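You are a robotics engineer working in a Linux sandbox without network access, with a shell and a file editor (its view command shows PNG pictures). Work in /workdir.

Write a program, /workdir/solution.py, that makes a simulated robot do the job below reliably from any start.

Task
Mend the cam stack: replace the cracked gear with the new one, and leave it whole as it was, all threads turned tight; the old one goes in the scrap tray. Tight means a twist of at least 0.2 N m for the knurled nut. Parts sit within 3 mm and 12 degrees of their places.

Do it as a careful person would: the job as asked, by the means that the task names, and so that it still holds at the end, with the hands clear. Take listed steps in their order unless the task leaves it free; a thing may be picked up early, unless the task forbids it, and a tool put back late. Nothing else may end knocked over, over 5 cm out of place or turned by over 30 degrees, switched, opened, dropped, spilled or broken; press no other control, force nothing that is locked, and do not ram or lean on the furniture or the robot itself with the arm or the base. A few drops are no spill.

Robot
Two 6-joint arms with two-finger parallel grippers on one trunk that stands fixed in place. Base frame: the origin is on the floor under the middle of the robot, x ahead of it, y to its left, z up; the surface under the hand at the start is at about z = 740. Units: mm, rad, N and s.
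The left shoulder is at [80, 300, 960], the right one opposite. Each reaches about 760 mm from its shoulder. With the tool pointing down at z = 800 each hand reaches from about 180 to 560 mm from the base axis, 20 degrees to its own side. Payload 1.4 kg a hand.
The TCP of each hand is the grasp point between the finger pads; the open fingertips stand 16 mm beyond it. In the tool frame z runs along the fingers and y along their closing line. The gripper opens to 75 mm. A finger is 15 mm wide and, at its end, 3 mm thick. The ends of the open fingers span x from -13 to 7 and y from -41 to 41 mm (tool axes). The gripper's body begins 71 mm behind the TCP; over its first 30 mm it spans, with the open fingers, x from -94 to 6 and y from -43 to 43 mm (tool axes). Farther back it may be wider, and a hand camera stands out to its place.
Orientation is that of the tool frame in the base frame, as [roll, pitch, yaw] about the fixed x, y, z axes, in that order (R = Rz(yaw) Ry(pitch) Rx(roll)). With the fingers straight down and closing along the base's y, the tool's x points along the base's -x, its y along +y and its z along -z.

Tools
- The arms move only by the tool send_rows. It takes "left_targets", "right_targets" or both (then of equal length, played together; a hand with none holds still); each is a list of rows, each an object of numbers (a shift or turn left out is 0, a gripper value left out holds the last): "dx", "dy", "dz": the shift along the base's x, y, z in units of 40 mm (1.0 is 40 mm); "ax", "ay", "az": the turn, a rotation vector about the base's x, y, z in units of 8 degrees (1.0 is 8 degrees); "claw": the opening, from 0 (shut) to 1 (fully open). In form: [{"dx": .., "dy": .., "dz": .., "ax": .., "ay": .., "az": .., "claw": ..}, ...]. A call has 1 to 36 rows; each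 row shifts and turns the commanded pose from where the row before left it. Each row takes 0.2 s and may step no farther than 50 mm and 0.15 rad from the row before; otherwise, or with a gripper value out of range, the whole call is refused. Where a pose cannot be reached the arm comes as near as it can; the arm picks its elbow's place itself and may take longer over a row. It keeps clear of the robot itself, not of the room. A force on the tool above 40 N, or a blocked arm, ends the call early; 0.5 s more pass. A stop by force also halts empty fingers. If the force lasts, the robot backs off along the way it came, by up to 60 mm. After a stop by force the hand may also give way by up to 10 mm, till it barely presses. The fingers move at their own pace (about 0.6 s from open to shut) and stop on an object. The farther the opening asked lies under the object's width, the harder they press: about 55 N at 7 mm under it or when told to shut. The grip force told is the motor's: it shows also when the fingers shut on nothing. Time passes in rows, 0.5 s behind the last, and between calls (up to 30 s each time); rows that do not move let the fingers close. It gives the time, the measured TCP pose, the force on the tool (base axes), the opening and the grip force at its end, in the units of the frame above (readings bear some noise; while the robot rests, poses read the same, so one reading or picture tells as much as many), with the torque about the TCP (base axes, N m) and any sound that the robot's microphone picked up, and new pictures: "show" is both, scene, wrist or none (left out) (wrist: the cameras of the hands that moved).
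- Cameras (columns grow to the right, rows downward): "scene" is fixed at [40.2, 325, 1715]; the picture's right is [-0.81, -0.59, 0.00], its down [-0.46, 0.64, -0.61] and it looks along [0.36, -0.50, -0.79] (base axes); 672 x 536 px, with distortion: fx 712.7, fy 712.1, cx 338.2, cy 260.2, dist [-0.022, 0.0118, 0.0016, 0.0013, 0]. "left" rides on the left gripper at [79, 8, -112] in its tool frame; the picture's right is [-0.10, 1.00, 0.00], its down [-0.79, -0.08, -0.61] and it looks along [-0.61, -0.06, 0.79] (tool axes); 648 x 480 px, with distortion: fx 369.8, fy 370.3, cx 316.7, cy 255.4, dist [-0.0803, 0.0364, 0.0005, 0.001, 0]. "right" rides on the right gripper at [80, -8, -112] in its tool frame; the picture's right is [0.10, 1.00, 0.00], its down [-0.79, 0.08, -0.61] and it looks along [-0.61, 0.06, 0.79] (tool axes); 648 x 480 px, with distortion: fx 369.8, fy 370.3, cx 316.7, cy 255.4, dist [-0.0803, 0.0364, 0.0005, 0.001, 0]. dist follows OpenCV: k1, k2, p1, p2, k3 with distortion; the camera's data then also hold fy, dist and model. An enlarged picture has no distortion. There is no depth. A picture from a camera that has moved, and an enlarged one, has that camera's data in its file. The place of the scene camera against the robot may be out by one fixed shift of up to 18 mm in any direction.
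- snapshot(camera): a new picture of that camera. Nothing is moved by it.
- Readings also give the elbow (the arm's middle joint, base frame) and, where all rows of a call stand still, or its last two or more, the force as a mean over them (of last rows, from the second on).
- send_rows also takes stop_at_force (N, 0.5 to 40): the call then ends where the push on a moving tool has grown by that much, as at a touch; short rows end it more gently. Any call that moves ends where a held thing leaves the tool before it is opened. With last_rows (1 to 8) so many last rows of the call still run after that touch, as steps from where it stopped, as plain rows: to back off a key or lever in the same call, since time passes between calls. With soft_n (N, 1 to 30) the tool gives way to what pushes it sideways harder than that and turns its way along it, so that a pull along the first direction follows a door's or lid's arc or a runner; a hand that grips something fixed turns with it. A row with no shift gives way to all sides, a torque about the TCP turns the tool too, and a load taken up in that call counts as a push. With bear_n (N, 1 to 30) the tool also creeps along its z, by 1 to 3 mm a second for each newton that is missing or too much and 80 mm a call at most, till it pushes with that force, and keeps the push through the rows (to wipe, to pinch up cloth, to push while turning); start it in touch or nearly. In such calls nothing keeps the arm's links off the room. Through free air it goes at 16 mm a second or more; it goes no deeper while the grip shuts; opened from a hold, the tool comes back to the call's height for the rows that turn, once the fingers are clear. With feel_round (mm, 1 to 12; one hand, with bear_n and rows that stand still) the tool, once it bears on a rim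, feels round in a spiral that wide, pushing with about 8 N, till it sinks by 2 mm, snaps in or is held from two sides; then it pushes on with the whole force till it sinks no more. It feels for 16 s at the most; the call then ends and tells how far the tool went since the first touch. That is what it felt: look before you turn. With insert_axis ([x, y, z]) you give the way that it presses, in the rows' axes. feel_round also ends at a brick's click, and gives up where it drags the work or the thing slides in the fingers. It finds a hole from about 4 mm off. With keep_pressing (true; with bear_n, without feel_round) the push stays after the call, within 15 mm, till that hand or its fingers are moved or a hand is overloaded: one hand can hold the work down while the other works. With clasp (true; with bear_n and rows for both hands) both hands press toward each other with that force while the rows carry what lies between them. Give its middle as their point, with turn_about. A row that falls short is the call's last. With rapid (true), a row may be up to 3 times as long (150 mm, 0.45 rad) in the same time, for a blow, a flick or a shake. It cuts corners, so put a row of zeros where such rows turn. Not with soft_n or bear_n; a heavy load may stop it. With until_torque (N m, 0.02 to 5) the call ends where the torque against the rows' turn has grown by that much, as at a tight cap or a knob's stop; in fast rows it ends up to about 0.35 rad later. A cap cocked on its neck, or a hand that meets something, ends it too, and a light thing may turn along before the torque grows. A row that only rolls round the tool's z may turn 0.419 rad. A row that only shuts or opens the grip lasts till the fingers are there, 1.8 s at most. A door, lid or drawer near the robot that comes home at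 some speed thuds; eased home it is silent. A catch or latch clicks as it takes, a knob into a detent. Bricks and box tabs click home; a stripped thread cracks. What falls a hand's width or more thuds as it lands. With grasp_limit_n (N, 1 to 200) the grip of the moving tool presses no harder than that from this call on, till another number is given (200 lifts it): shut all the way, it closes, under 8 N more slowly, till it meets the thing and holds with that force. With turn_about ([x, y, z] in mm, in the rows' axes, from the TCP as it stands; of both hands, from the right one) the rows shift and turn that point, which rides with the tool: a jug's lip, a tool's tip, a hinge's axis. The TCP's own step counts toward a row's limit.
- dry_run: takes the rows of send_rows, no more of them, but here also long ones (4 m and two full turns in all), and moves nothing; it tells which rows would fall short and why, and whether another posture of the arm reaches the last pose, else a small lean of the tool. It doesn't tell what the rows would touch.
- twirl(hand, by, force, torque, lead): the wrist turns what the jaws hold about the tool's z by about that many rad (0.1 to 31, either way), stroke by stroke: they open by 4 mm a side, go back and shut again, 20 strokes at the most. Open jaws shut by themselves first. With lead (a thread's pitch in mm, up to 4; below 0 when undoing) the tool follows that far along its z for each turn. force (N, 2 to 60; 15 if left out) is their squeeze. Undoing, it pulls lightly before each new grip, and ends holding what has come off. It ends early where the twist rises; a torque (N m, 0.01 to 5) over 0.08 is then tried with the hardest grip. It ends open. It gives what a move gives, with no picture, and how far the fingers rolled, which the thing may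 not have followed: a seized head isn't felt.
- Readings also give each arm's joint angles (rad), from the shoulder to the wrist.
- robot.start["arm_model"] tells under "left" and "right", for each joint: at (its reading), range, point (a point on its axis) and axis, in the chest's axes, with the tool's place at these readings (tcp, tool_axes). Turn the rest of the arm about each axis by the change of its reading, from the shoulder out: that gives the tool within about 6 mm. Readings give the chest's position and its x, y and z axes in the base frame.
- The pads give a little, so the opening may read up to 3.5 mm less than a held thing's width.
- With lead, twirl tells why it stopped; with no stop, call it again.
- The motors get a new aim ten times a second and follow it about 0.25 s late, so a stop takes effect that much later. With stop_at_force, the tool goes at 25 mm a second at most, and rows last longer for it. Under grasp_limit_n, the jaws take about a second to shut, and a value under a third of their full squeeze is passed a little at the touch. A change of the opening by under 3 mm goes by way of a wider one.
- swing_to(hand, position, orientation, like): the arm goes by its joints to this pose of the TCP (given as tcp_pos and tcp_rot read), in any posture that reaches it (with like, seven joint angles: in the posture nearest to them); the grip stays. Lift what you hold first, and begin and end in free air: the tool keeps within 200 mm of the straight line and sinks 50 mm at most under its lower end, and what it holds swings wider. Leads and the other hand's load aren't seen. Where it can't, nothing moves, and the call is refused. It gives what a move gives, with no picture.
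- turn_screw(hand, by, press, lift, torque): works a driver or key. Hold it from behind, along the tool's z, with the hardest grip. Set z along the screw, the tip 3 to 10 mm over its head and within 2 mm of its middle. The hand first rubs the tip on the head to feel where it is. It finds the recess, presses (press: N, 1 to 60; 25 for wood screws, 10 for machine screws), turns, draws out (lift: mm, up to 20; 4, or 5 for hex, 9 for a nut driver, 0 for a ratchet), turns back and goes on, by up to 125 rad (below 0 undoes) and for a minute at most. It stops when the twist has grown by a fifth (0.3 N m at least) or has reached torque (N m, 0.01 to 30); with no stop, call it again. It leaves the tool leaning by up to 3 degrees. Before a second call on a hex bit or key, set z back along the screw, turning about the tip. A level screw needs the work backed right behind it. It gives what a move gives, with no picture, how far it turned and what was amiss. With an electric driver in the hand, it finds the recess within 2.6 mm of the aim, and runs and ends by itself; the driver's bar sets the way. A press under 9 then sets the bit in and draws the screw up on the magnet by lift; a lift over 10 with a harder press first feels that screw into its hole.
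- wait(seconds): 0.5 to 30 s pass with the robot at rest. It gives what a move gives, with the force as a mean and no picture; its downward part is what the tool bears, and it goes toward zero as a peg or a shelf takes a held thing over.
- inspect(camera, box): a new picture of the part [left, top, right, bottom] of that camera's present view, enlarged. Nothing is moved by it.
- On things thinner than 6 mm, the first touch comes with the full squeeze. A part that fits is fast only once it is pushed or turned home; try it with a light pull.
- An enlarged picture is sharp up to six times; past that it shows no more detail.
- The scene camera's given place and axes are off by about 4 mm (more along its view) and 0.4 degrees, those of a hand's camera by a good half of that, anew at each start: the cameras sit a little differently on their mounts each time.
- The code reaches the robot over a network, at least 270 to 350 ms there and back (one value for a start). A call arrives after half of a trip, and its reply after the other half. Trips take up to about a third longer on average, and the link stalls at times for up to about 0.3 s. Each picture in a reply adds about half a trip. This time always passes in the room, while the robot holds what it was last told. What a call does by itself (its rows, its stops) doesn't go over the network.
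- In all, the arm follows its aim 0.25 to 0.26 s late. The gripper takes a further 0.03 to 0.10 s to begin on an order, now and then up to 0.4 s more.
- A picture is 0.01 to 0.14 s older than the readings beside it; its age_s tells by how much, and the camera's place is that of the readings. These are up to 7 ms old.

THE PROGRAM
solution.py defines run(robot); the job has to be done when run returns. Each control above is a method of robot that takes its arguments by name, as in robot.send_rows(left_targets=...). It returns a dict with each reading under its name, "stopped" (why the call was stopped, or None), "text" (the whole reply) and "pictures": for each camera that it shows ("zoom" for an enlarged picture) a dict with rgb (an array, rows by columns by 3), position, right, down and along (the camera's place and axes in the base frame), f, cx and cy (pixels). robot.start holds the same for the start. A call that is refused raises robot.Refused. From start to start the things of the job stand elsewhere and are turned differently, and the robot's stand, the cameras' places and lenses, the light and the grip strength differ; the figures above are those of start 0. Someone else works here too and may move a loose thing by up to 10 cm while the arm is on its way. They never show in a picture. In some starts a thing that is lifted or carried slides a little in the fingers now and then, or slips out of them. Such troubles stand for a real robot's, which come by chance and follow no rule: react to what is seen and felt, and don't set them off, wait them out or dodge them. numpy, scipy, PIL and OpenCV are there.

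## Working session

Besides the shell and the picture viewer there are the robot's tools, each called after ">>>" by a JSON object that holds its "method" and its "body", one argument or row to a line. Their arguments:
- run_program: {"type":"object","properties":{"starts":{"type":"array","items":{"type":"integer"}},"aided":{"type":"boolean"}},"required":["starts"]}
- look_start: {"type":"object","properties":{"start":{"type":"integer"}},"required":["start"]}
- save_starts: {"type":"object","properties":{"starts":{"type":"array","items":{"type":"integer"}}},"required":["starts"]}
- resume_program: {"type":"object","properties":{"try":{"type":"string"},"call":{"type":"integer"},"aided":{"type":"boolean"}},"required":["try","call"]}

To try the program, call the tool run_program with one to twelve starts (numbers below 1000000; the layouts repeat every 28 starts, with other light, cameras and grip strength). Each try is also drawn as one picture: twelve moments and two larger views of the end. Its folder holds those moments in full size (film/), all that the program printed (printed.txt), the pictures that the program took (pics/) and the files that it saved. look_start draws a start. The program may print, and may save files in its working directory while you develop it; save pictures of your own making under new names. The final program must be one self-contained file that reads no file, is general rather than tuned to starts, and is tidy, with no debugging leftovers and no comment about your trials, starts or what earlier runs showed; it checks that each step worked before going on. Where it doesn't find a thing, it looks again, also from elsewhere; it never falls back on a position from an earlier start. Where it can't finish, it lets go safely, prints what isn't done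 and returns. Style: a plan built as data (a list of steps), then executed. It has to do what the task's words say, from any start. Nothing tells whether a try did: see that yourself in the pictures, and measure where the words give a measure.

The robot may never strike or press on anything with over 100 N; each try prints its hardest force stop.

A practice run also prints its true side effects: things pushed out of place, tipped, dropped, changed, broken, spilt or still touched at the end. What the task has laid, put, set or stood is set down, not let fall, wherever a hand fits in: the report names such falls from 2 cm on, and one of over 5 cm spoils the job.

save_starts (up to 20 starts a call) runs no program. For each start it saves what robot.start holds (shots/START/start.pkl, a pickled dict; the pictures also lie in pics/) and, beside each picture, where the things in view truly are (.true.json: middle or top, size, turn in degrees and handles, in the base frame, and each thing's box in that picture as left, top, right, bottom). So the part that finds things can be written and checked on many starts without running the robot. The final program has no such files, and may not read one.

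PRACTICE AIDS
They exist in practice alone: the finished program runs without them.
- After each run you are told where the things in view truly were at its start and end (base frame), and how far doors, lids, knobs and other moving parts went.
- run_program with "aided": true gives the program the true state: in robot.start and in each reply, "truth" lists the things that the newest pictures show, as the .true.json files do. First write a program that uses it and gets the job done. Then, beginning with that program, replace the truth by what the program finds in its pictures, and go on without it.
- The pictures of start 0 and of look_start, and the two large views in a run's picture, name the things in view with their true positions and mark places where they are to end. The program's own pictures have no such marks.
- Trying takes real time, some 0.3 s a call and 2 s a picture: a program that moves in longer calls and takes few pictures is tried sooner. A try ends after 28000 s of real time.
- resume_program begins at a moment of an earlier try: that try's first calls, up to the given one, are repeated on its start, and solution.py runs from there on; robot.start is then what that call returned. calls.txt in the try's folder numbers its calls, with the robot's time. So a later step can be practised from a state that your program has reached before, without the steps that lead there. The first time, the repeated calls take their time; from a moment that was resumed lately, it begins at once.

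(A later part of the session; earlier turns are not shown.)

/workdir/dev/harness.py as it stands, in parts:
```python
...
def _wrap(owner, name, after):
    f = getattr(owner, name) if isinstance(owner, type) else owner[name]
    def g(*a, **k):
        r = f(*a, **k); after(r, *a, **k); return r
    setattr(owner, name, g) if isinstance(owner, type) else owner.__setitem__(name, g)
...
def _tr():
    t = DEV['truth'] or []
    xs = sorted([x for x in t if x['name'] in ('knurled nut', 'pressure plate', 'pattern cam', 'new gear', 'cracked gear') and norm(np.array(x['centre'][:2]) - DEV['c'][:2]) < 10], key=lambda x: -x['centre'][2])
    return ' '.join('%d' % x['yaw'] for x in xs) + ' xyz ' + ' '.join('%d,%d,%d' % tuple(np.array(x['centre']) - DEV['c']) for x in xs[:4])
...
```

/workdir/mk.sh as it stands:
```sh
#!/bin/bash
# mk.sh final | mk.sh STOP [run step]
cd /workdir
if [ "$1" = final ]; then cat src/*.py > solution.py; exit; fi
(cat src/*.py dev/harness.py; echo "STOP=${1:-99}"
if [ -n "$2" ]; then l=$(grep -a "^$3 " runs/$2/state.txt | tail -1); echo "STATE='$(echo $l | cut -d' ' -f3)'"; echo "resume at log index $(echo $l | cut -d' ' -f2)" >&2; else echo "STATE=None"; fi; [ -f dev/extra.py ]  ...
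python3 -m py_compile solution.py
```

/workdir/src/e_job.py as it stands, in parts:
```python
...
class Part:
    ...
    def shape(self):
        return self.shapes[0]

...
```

View /workdir/tmp/m3.png

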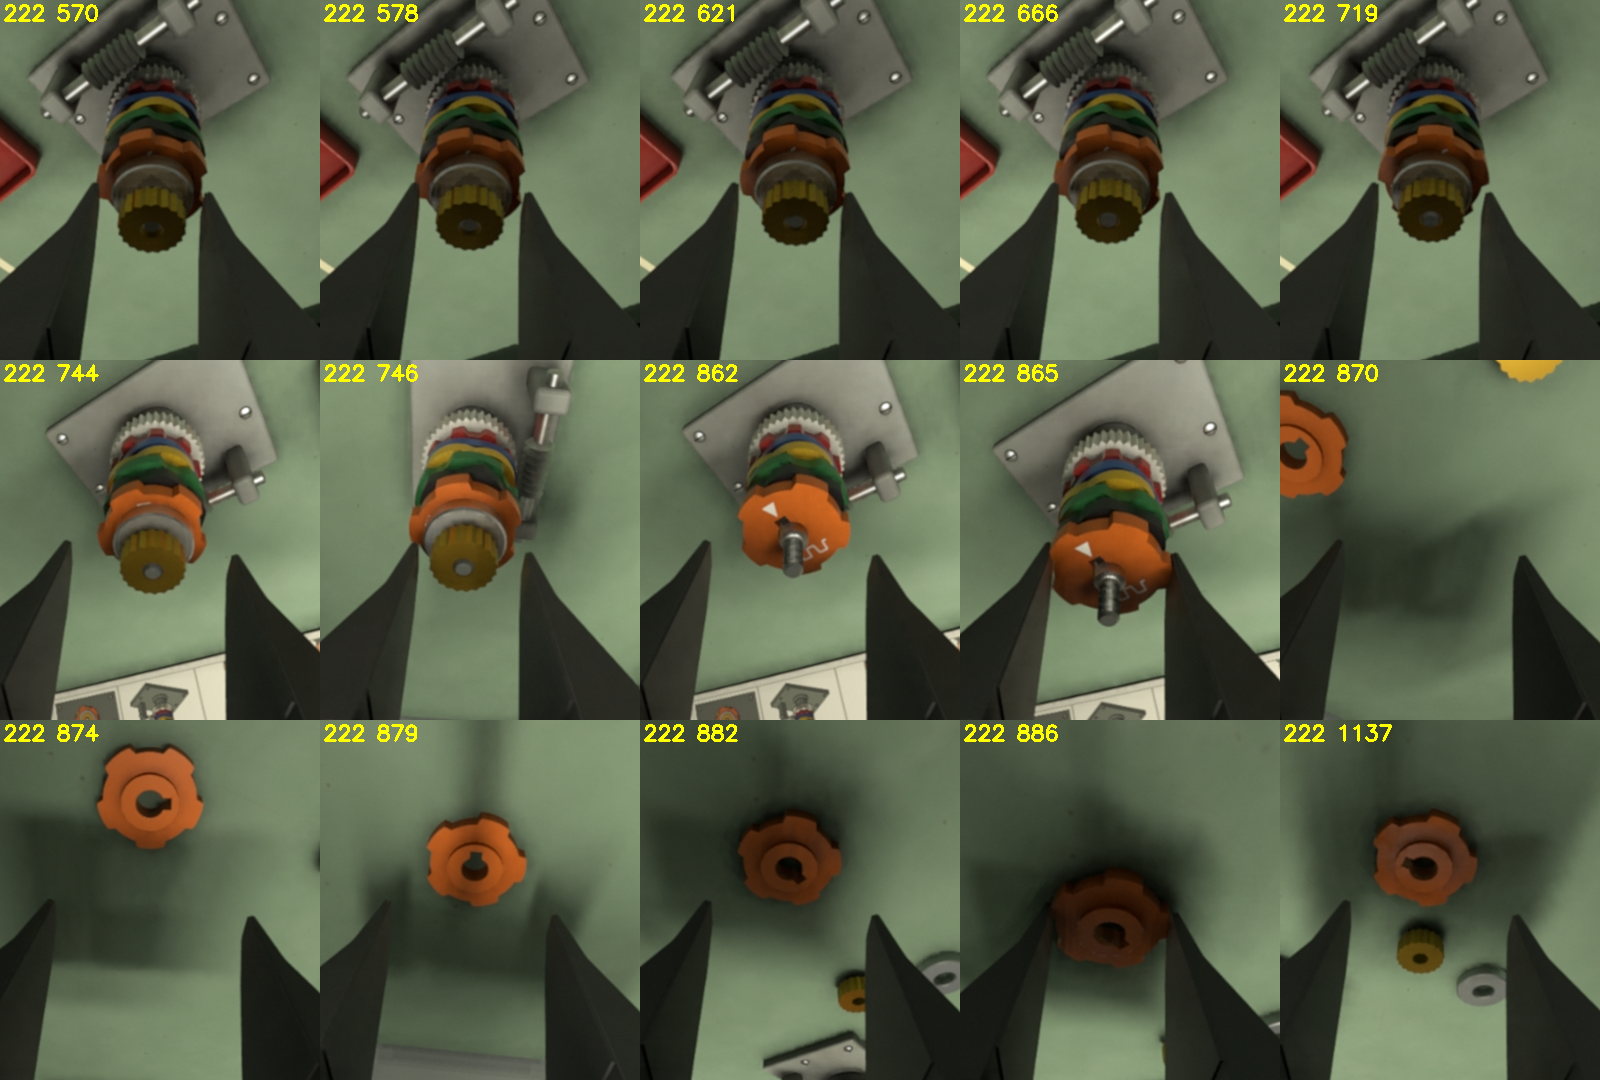

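```bash
cd /workdir && cp -r src src_035 && cat >> dev/harness.py <<'EOF'
_wrap(Part, 'held_well', lambda r, p, d: print('     DEPTH %.1f' % d, p.shape.name, 'shaft' if p.on_shaft else 'mat', r))
_wrap(Job, 'ease_round', lambda r, *a, **k: print('     E', r, _tr()))
EOF
./mk.sh 24
```

```text
(no output)
```

>>> {"method": "run_program", "body": {
  "starts": [209,212,215,222,224,225,226,227],
  "aided": true
}}

```text
start 209: the program ran to its end; ended at 1084 s after 650 calls; force stops 0; side effects: none; picture: runs/037_start209/film.png
truly, at the start (base frame, mm): new gear middle [353.0, 92.0, 748.0], turned 90.0 degrees; pattern cam middle [464.0, -80.0, 795.0], turned -90.0 degrees; pattern cam middle [464.0, -81.0, 805.0], turned -90.0 degrees; pattern cam middle [464.0, -80.0, 815.0], turned -90.0 degrees; pattern cam middle [464.0, -80.0, 825.0], turned -90.0 degrees; pattern cam middle [464.0, -80.0, 835.0], turned -90.0 degrees; pattern cam middle [464.0, -81.0, 845.0], turned -90.0 degrees; pressure plate middle [464.0, -80.0, 854.0], turned -90.0 degrees; knurled nut middle [464.0, -80.0, 865.0], turned -90.0 degrees; cracked gear middle [464.0, -80.0, 782.0], turned -90.0 degrees; scrap top [589.0, 2.0, 744.0], turned -65.0 degrees; top end bell middle [449.0, 300.0, 764.0], turned -90.0 degrees; thick washer middle [419.0, 193.0, 744.0], turned -90.0 degrees; thick washer middle [474.0, 193.0, 744.0], turned -90.0 degrees; thumb nut middle [549.0, 300.0, 747.0], turned -90.0 degrees; brush cartridge middle [549.0, 240.0, 750.0], turned -90.0 degrees
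truly, at the end (base frame, mm): new gear middle [464.0, -80.0, 782.0], turned -90.0 degrees; pattern cam middle [465.0, -80.0, 795.0], turned -90.0 degrees; pattern cam middle [464.0, -82.0, 805.0], turned -90.0 degrees; pattern cam middle [464.0, -80.0, 815.0], turned -90.0 degrees; pattern cam middle [464.0, -80.0, 825.0], turned -89.0 degrees; pattern cam middle [464.0, -80.0, 835.0], turned -90.0 degrees; pattern cam middle [464.0, -80.0, 845.0], turned -90.0 degrees; pressure plate middle [464.0, -80.0, 854.0], turned -80.0 degrees; knurled nut middle [464.0, -80.0, 865.0], turned -64.0 degrees; cracked gear middle [593.0, 3.0, 752.0], turned -89.0 degrees; scrap top [589.0, 2.0, 744.0], turned -65.0 degrees; scrap tray middle [589.0, 2.0, 751.0], turned -65.0 degrees; thick washer middle [474.0, 193.0, 744.0], turned -90.0 degrees; brush cartridge middle [549.0, 185.0, 750.0], turned -90.0 degrees; thick washer middle [419.0, 193.0, 744.0], turned -90.0 degrees; top end bell middle [449.0, 300.0, 764.0], turned -90.0 degrees
fit the pressure plate: the pressure plate does not go onto the shaft
TIGHT -64 -80 -90 -90 -89 -90 -90 -90 -90 xyz 0,0,865 0,0,854 0,0,845 0,0,835
END t 1084 wall 1532

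start 212: the program ran to its end; ended at 1094 s after 668 calls; force stops 0; side effects: none; picture: runs/037_start212/film.png
truly, at the start (base frame, mm): new gear middle [408.0, 110.0, 748.0], turned 171.0 degrees; pattern cam middle [464.0, -80.0, 795.0], turned -90.0 degrees; pattern cam middle [464.0, -81.0, 805.0], turned -90.0 degrees; pattern cam middle [464.0, -80.0, 815.0], turned -90.0 degrees; pattern cam middle [464.0, -80.0, 825.0], turned -90.0 degrees; pattern cam middle [464.0, -80.0, 835.0], turned -90.0 degrees; pattern cam middle [464.0, -81.0, 845.0], turned -90.0 degrees; pressure plate middle [464.0, -80.0, 854.0], turned -90.0 degrees; knurled nut middle [464.0, -80.0, 865.0], turned -90.0 degrees; cracked gear middle [464.0, -80.0, 782.0], turned -90.0 degrees; scrap top [559.0, 43.0, 744.0], turned -107.0 degrees; top end bell middle [449.0, 300.0, 764.0], turned -90.0 degrees; thick washer middle [419.0, 193.0, 744.0], turned -90.0 degrees; thick washer middle [474.0, 193.0, 744.0], turned -90.0 degrees; thumb nut middle [549.0, 300.0, 747.0], turned -90.0 degrees; brush cartridge middle [549.0, 240.0, 750.0], turned -90.0 degrees
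truly, at the end (base frame, mm): new gear middle [464.0, -80.0, 782.0], turned -91.0 degrees; pattern cam middle [465.0, -80.0, 795.0], turned -94.0 degrees; pattern cam middle [464.0, -82.0, 805.0], turned -94.0 degrees; pattern cam middle [464.0, -80.0, 815.0], turned -94.0 degrees; pattern cam middle [464.0, -80.0, 825.0], turned -95.0 degrees; pattern cam middle [464.0, -80.0, 835.0], turned -102.0 degrees; pattern cam middle [464.0, -82.0, 845.0], turned -108.0 degrees; pressure plate middle [464.0, -80.0, 854.0], turned -135.0 degrees; knurled nut middle [464.0, -80.0, 864.0], turned 85.0 degrees; cracked gear middle [561.0, 42.0, 752.0], turned -89.0 degrees; scrap top [559.0, 43.0, 744.0], turned -107.0 degrees; scrap tray middle [559.0, 43.0, 751.0], turned -107.0 degrees; thick washer middle [474.0, 193.0, 744.0], turned -90.0 degrees; brush cartridge middle [549.0, 185.0, 750.0], turned -90.0 degrees; thick washer middle [419.0, 193.0, 744.0], turned -90.0 degrees; cam stack leaflet middle [764.0, -7.0, 873.0], turned -90.0 degrees
set cam 5 aside: the fingers came to the wrong height on the black cam
set cam 4 aside: the green cam slipped from the fingers
set cam 3 aside: the fingers came to the wrong height on the yellow cam
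TIGHT 85 -135 -108 -102 -95 -94 -94 -94 -91 xyz 0,0,864 0,0,854 0,-2,845 0,0,835
END t 1094 wall 1629

start 215: the program ran to its end; ended at 2845 s after 1493 calls; force stops 0; side effects: none; picture: runs/037_start215/film.png
truly, at the start (base frame, mm): new gear middle [437.0, 25.0, 748.0], turned -55.0 degrees; pattern cam middle [514.0, -180.0, 795.0], turned -90.0 degrees; pattern cam middle [514.0, -181.0, 805.0], turned -90.0 degrees; pattern cam middle [514.0, -180.0, 815.0], turned -90.0 degrees; pattern cam middle [514.0, -180.0, 825.0], turned -90.0 degrees; pattern cam middle [514.0, -180.0, 835.0], turned -90.0 degrees; pattern cam middle [514.0, -181.0, 845.0], turned -90.0 degrees; pressure plate middle [514.0, -180.0, 854.0], turned -90.0 degrees; knurled nut middle [514.0, -180.0, 865.0], turned -90.0 degrees; cracked gear middle [514.0, -180.0, 782.0], turned -90.0 degrees; scrap top [583.0, 3.0, 744.0], turned -86.0 degrees; top end bell middle [499.0, 200.0, 764.0], turned -90.0 degrees; studded end bell middle [474.0, 515.0, 800.0], turned -90.0 degrees; thick washer middle [469.0, 93.0, 744.0], turned -90.0 degrees; thumb nut middle [599.0, 260.0, 747.0], turned -90.0 degrees; thick washer middle [524.0, 93.0, 744.0], turned -90.0 degrees
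truly, at the end (base frame, mm): new gear middle [437.0, 25.0, 748.0], turned -55.0 degrees; pattern cam middle [515.0, -180.0, 795.0], turned -87.0 degrees; pattern cam middle [515.0, -181.0, 805.0], turned -87.0 degrees; pattern cam middle [514.0, -180.0, 815.0], turned -87.0 degrees; pattern cam middle [514.0, -180.0, 825.0], turned -78.0 degrees; pattern cam middle [514.0, -180.0, 835.0], turned -78.0 degrees; pattern cam middle [514.0, -181.0, 845.0], turned -96.0 degrees; pressure plate middle [513.0, -180.0, 854.0], turned -168.0 degrees; knurled nut middle [514.0, -180.0, 872.0], turned 142.0 degrees; cracked gear middle [514.0, -180.0, 782.0], turned -87.0 degrees; scrap top [583.0, 3.0, 744.0], turned -86.0 degrees; top end bell middle [499.0, 200.0, 764.0], turned -90.0 degrees; studded end bell middle [474.0, 515.0, 800.0], turned -90.0 degrees; scrap tray middle [583.0, 3.0, 751.0], turned -86.0 degrees; thick washer middle [469.0, 93.0, 744.0], turned -90.0 degrees; thick washer middle [524.0, 93.0, 744.0], turned -90.0 degrees
unscrew the nut: the nut does not come off
unscrew the nut: the nut does not come off
unscrew the nut: the nut does not come off
unscrew the nut: the nut does not come off
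unscrew the nut: the fingers missed the nut
unscrew the nut: the fingers missed the nut
unscrew the nut: the fingers missed the nut
unscrew the nut: the fingers missed the nut
Not done: unscrew the nut; set the nut aside; set the pressure plate aside; set cam 6 aside; set cam 5 aside; set cam 4 aside; set cam 3 aside; set cam 2 aside; set cam 1 aside; scrap the cracked gear; fit the new gear; fit cam 1; fit cam 2; fit cam 3; fit cam 4; fit cam 5; fit cam 6; fit the pressure plate; put the nut on; tighten the nut; check the stack
END t 2845 wall 3793

start 222: the program ran to its end; ended at 1036 s after 642 calls; force stops 0; side effects: none; picture: runs/037_start222/film.png
truly, at the start (base frame, mm): new gear middle [311.0, 22.0, 748.0], turned 58.0 degrees; pattern cam middle [464.0, -80.0, 795.0], turned -90.0 degrees; pattern cam middle [464.0, -81.0, 805.0], turned -90.0 degrees; pattern cam middle [464.0, -80.0, 815.0], turned -90.0 degrees; pattern cam middle [464.0, -80.0, 825.0], turned -90.0 degrees; pattern cam middle [464.0, -80.0, 835.0], turned -90.0 degrees; pattern cam middle [464.0, -81.0, 845.0], turned -90.0 degrees; pressure plate middle [464.0, -80.0, 854.0], turned -90.0 degrees; knurled nut middle [464.0, -80.0, 865.0], turned -90.0 degrees; cracked gear middle [464.0, -80.0, 782.0], turned -90.0 degrees; scrap top [509.0, 75.0, 744.0], turned -88.0 degrees; top end bell middle [449.0, 300.0, 764.0], turned -90.0 degrees; thick washer middle [419.0, 193.0, 744.0], turned -90.0 degrees; thick washer middle [474.0, 193.0, 744.0], turned -90.0 degrees; thumb nut middle [549.0, 300.0, 747.0], turned -90.0 degrees; brush cartridge middle [549.0, 240.0, 750.0], turned -90.0 degrees
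truly, at the end (base frame, mm): new gear middle [464.0, -80.0, 782.0], turned -90.0 degrees; pattern cam middle [464.0, -81.0, 795.0], turned -90.0 degrees; pattern cam middle [464.0, -81.0, 805.0], turned -90.0 degrees; pattern cam middle [464.0, -80.0, 815.0], turned -90.0 degrees; pattern cam middle [464.0, -80.0, 825.0], turned -90.0 degrees; pattern cam middle [464.0, -80.0, 835.0], turned -90.0 degrees; pattern cam middle [464.0, -81.0, 845.0], turned -90.0 degrees; pressure plate middle [464.0, -80.0, 854.0], turned -76.0 degrees; knurled nut middle [464.0, -80.0, 865.0], turned -58.0 degrees; cracked gear middle [511.0, 75.0, 752.0], turned -89.0 degrees; scrap top [509.0, 75.0, 744.0], turned -88.0 degrees; scrap tray middle [509.0, 75.0, 751.0], turned -88.0 degrees; thick washer middle [474.0, 193.0, 744.0], turned -90.0 degrees; brush cartridge middle [549.0, 185.0, 750.0], turned -90.0 degrees; thick washer middle [419.0, 193.0, 744.0], turned -90.0 degrees; top end bell middle [449.0, 300.0, 764.0], turned -90.0 degrees
fit the pressure plate: the fingers came to the wrong height on the pressure plate
TIGHT -58 -76 -90 -90 -90 -90 -90 -90 -90 xyz 0,0,865 0,0,854 0,-1,845 0,0,835
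END t 1036 wall 1550

start 224: the program ran to its end; ended at 997 s after 602 calls; force stops 0; side effects: none; picture: runs/037_start224/film.png
truly, at the start (base frame, mm): new gear middle [368.0, -72.0, 748.0], turned 138.0 degrees; pattern cam middle [464.0, -130.0, 795.0], turned -90.0 degrees; pattern cam middle [464.0, -131.0, 805.0], turned -90.0 degrees; pattern cam middle [464.0, -130.0, 815.0], turned -90.0 degrees; pattern cam middle [464.0, -130.0, 825.0], turned -90.0 degrees; pattern cam middle [464.0, -130.0, 835.0], turned -90.0 degrees; pattern cam middle [464.0, -131.0, 845.0], turned -90.0 degrees; pressure plate middle [464.0, -130.0, 854.0], turned -90.0 degrees; knurled nut middle [464.0, -130.0, 865.0], turned -90.0 degrees; cracked gear middle [464.0, -130.0, 782.0], turned -90.0 degrees; scrap top [488.0, 38.0, 744.0], turned -65.0 degrees; top end bell middle [449.0, 250.0, 764.0], turned -90.0 degrees; thick washer middle [419.0, 143.0, 744.0], turned -90.0 degrees; thick washer middle [474.0, 143.0, 744.0], turned -90.0 degrees; thumb nut middle [549.0, 310.0, 747.0], turned -90.0 degrees; thumb nut middle [549.0, 250.0, 747.0], turned -90.0 degrees
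truly, at the end (base frame, mm): new gear middle [464.0, -130.0, 782.0], turned -90.0 degrees; pattern cam middle [464.0, -130.0, 795.0], turned -90.0 degrees; pattern cam middle [464.0, -132.0, 805.0], turned -91.0 degrees; pattern cam middle [464.0, -130.0, 815.0], turned -90.0 degrees; pattern cam middle [464.0, -131.0, 825.0], turned -90.0 degrees; pattern cam middle [464.0, -131.0, 835.0], turned -90.0 degrees; pattern cam middle [464.0, -131.0, 845.0], turned -88.0 degrees; pressure plate middle [464.0, -130.0, 854.0], turned -80.0 degrees; knurled nut middle [464.0, -130.0, 865.0], turned -102.0 degrees; cracked gear middle [488.0, 36.0, 752.0], turned -89.0 degrees; scrap top [488.0, 38.0, 744.0], turned -65.0 degrees; scrap tray middle [488.0, 38.0, 751.0], turned -65.0 degrees; thick washer middle [474.0, 143.0, 744.0], turned -90.0 degrees; brush cartridge middle [549.0, 135.0, 750.0], turned -90.0 degrees; thick washer middle [419.0, 143.0, 744.0], turned -90.0 degrees; top end bell middle [449.0, 250.0, 764.0], turned -90.0 degrees
TIGHT -102 -80 -88 -90 -90 -90 -91 -90 -90 xyz 0,0,865 0,0,854 0,-1,845 0,-1,835
END t 997 wall 1413

start 225: the program ran to its end; ended at 1090 s after 650 calls; force stops 0; side effects: none; picture: runs/037_start225/film.png
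truly, at the start (base frame, mm): new gear middle [535.0, -254.0, 748.0], turned -25.0 degrees; pattern cam middle [464.0, -130.0, 795.0], turned -90.0 degrees; pattern cam middle [464.0, -131.0, 805.0], turned -90.0 degrees; pattern cam middle [464.0, -130.0, 815.0], turned -90.0 degrees; pattern cam middle [464.0, -130.0, 825.0], turned -90.0 degrees; pattern cam middle [464.0, -130.0, 835.0], turned -90.0 degrees; pattern cam middle [464.0, -131.0, 845.0], turned -90.0 degrees; pressure plate middle [464.0, -130.0, 854.0], turned -90.0 degrees; knurled nut middle [464.0, -130.0, 865.0], turned -90.0 degrees; cracked gear middle [464.0, -130.0, 782.0], turned -90.0 degrees; scrap top [427.0, 23.0, 744.0], turned -14.0 degrees; top end bell middle [449.0, 250.0, 764.0], turned -90.0 degrees; thick washer middle [419.0, 143.0, 744.0], turned -90.0 degrees; thick washer middle [474.0, 143.0, 744.0], turned -90.0 degrees; thumb nut middle [549.0, 310.0, 747.0], turned -90.0 degrees; thumb nut middle [549.0, 250.0, 747.0], turned -90.0 degrees
truly, at the end (base frame, mm): new gear middle [464.0, -130.0, 782.0], turned -91.0 degrees; pattern cam middle [464.0, -131.0, 795.0], turned -90.0 degrees; pattern cam middle [464.0, -132.0, 805.0], turned -90.0 degrees; pattern cam middle [465.0, -130.0, 815.0], turned -90.0 degrees; pattern cam middle [464.0, -130.0, 825.0], turned -90.0 degrees; pattern cam middle [464.0, -130.0, 835.0], turned -90.0 degrees; pattern cam middle [464.0, -131.0, 845.0], turned -89.0 degrees; pressure plate middle [464.0, -130.0, 854.0], turned -82.0 degrees; knurled nut middle [464.0, -130.0, 865.0], turned -103.0 degrees; cracked gear middle [427.0, 27.0, 752.0], turned -29.0 degrees; scrap top [427.0, 23.0, 744.0], turned -14.0 degrees;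 scrap tray middle [427.0, 23.0, 751.0], turned -14.0 degrees; thick washer middle [474.0, 143.0, 744.0], turned -90.0 degrees; brush cartridge middle [549.0, 135.0, 750.0], turned -90.0 degrees; thick washer middle [419.0, 143.0, 744.0], turned -90.0 degrees; top end bell middle [449.0, 250.0, 764.0], turned -90.0 degrees
TIGHT -103 -82 -89 -90 -90 -90 -90 -90 -91 xyz 0,0,865 0,0,854 0,-1,845 0,0,835
END t 1090 wall 1582

start 226: the program ran to its end; ended at 1013 s after 632 calls; force stops 0; side effects: none; picture: runs/037_start226/film.png
truly, at the start (base frame, mm): new gear middle [569.0, -164.0, 748.0], turned 24.0 degrees; pattern cam middle [464.0, -80.0, 795.0], turned -90.0 degrees; pattern cam middle [464.0, -81.0, 805.0], turned -90.0 degrees; pattern cam middle [464.0, -80.0, 815.0], turned -90.0 degrees; pattern cam middle [464.0, -80.0, 825.0], turned -90.0 degrees; pattern cam middle [464.0, -80.0, 835.0], turned -90.0 degrees; pattern cam middle [464.0, -81.0, 845.0], turned -90.0 degrees; pressure plate middle [464.0, -80.0, 854.0], turned -90.0 degrees; knurled nut middle [464.0, -80.0, 865.0], turned -90.0 degrees; cracked gear middle [464.0, -80.0, 782.0], turned -90.0 degrees; scrap top [514.0, 73.0, 744.0], turned -97.0 degrees; top end bell middle [449.0, 300.0, 764.0], turned -90.0 degrees; thick washer middle [419.0, 193.0, 744.0], turned -90.0 degrees; thick washer middle [474.0, 193.0, 744.0], turned -90.0 degrees; thumb nut middle [549.0, 300.0, 747.0], turned -90.0 degrees; brush cartridge middle [549.0, 240.0, 750.0], turned -90.0 degrees
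truly, at the end (base frame, mm): new gear middle [464.0, -80.0, 782.0], turned -90.0 degrees; pattern cam middle [464.0, -81.0, 795.0], turned -90.0 degrees; pattern cam middle [464.0, -82.0, 805.0], turned -90.0 degrees; pattern cam middle [464.0, -80.0, 815.0], turned -90.0 degrees; pattern cam middle [464.0, -80.0, 825.0], turned -90.0 degrees; pattern cam middle [464.0, -80.0, 835.0], turned -90.0 degrees; pattern cam middle [464.0, -81.0, 845.0], turned -90.0 degrees; pressure plate middle [464.0, -80.0, 854.0], turned -84.0 degrees; knurled nut middle [464.0, -80.0, 865.0], turned -67.0 degrees; cracked gear middle [517.0, 72.0, 752.0], turned -90.0 degrees; scrap top [514.0, 73.0, 744.0], turned -97.0 degrees; scrap tray middle [514.0, 73.0, 751.0], turned -97.0 degrees; thick washer middle [474.0, 193.0, 744.0], turned -90.0 degrees; brush cartridge middle [549.0, 185.0, 750.0], turned -90.0 degrees; thick washer middle [419.0, 193.0, 744.0], turned -90.0 degrees; top end bell middle [449.0, 300.0, 764.0], turned -90.0 degrees
TIGHT -67 -84 -90 -90 -90 -90 -90 -90 -90 xyz 0,0,865 0,0,854 0,-1,845 0,0,835
END t 1013 wall 1474

start 227: the program ran to its end; ended at 1049 s after 663 calls; force stops 0; side effects: none; picture: runs/037_start227/film.png
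truly, at the start (base frame, mm): new gear middle [351.0, -78.0, 748.0], turned 30.0 degrees; pattern cam middle [464.0, -80.0, 795.0], turned -90.0 degrees; pattern cam middle [464.0, -81.0, 805.0], turned -90.0 degrees; pattern cam middle [464.0, -80.0, 815.0], turned -90.0 degrees; pattern cam middle [464.0, -80.0, 825.0], turned -90.0 degrees; pattern cam middle [464.0, -80.0, 835.0], turned -90.0 degrees; pattern cam middle [464.0, -81.0, 845.0], turned -90.0 degrees; pressure plate middle [464.0, -80.0, 854.0], turned -90.0 degrees; knurled nut middle [464.0, -80.0, 865.0], turned -90.0 degrees; cracked gear middle [464.0, -80.0, 782.0], turned -90.0 degrees; top end bell middle [449.0, 300.0, 764.0], turned -90.0 degrees; thick washer middle [419.0, 193.0, 744.0], turned -90.0 degrees; thick washer middle [474.0, 193.0, 744.0], turned -90.0 degrees; thumb nut middle [549.0, 300.0, 747.0], turned -90.0 degrees; brush cartridge middle [549.0, 240.0, 750.0], turned -90.0 degrees; thumb nut middle [549.0, 360.0, 747.0], turned -90.0 degrees
truly, at the end (base frame, mm): new gear middle [464.0, -80.0, 782.0], turned -91.0 degrees; pattern cam middle [464.0, -80.0, 795.0], turned -91.0 degrees; pattern cam middle [464.0, -82.0, 805.0], turned -91.0 degrees; pattern cam middle [464.0, -80.0, 815.0], turned -91.0 degrees; pattern cam middle [464.0, -80.0, 825.0], turned -91.0 degrees; pattern cam middle [464.0, -80.0, 835.0], turned -91.0 degrees; pattern cam middle [464.0, -81.0, 845.0], turned -91.0 degrees; pressure plate middle [464.0, -80.0, 854.0], turned -79.0 degrees; knurled nut middle [464.0, -80.0, 865.0], turned -116.0 degrees; cracked gear middle [526.0, 93.0, 752.0], turned -75.0 degrees; scrap top [520.0, 93.0, 744.0], turned 103.0 degrees; scrap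 tray middle [520.0, 93.0, 751.0], turned 103.0 degrees; cam stack leaflet middle [676.0, -239.0, 873.0], turned -82.0 degrees; thick washer middle [474.0, 193.0, 744.0], turned -90.0 degrees; brush cartridge middle [549.0, 185.0, 750.0], turned -90.0 degrees; top end bell middle [449.0, 300.0, 764.0], turned -90.0 degrees
set the pressure plate aside: the fingers came to the wrong height on the pressure plate
fit the pressure plate: the fingers came to the wrong height on the pressure plate
TIGHT -116 -79 -91 -91 -91 -91 -91 -91 -91 xyz 0,0,865 0,0,854 0,-1,845 0,0,835
END t 1049 wall 1460
```

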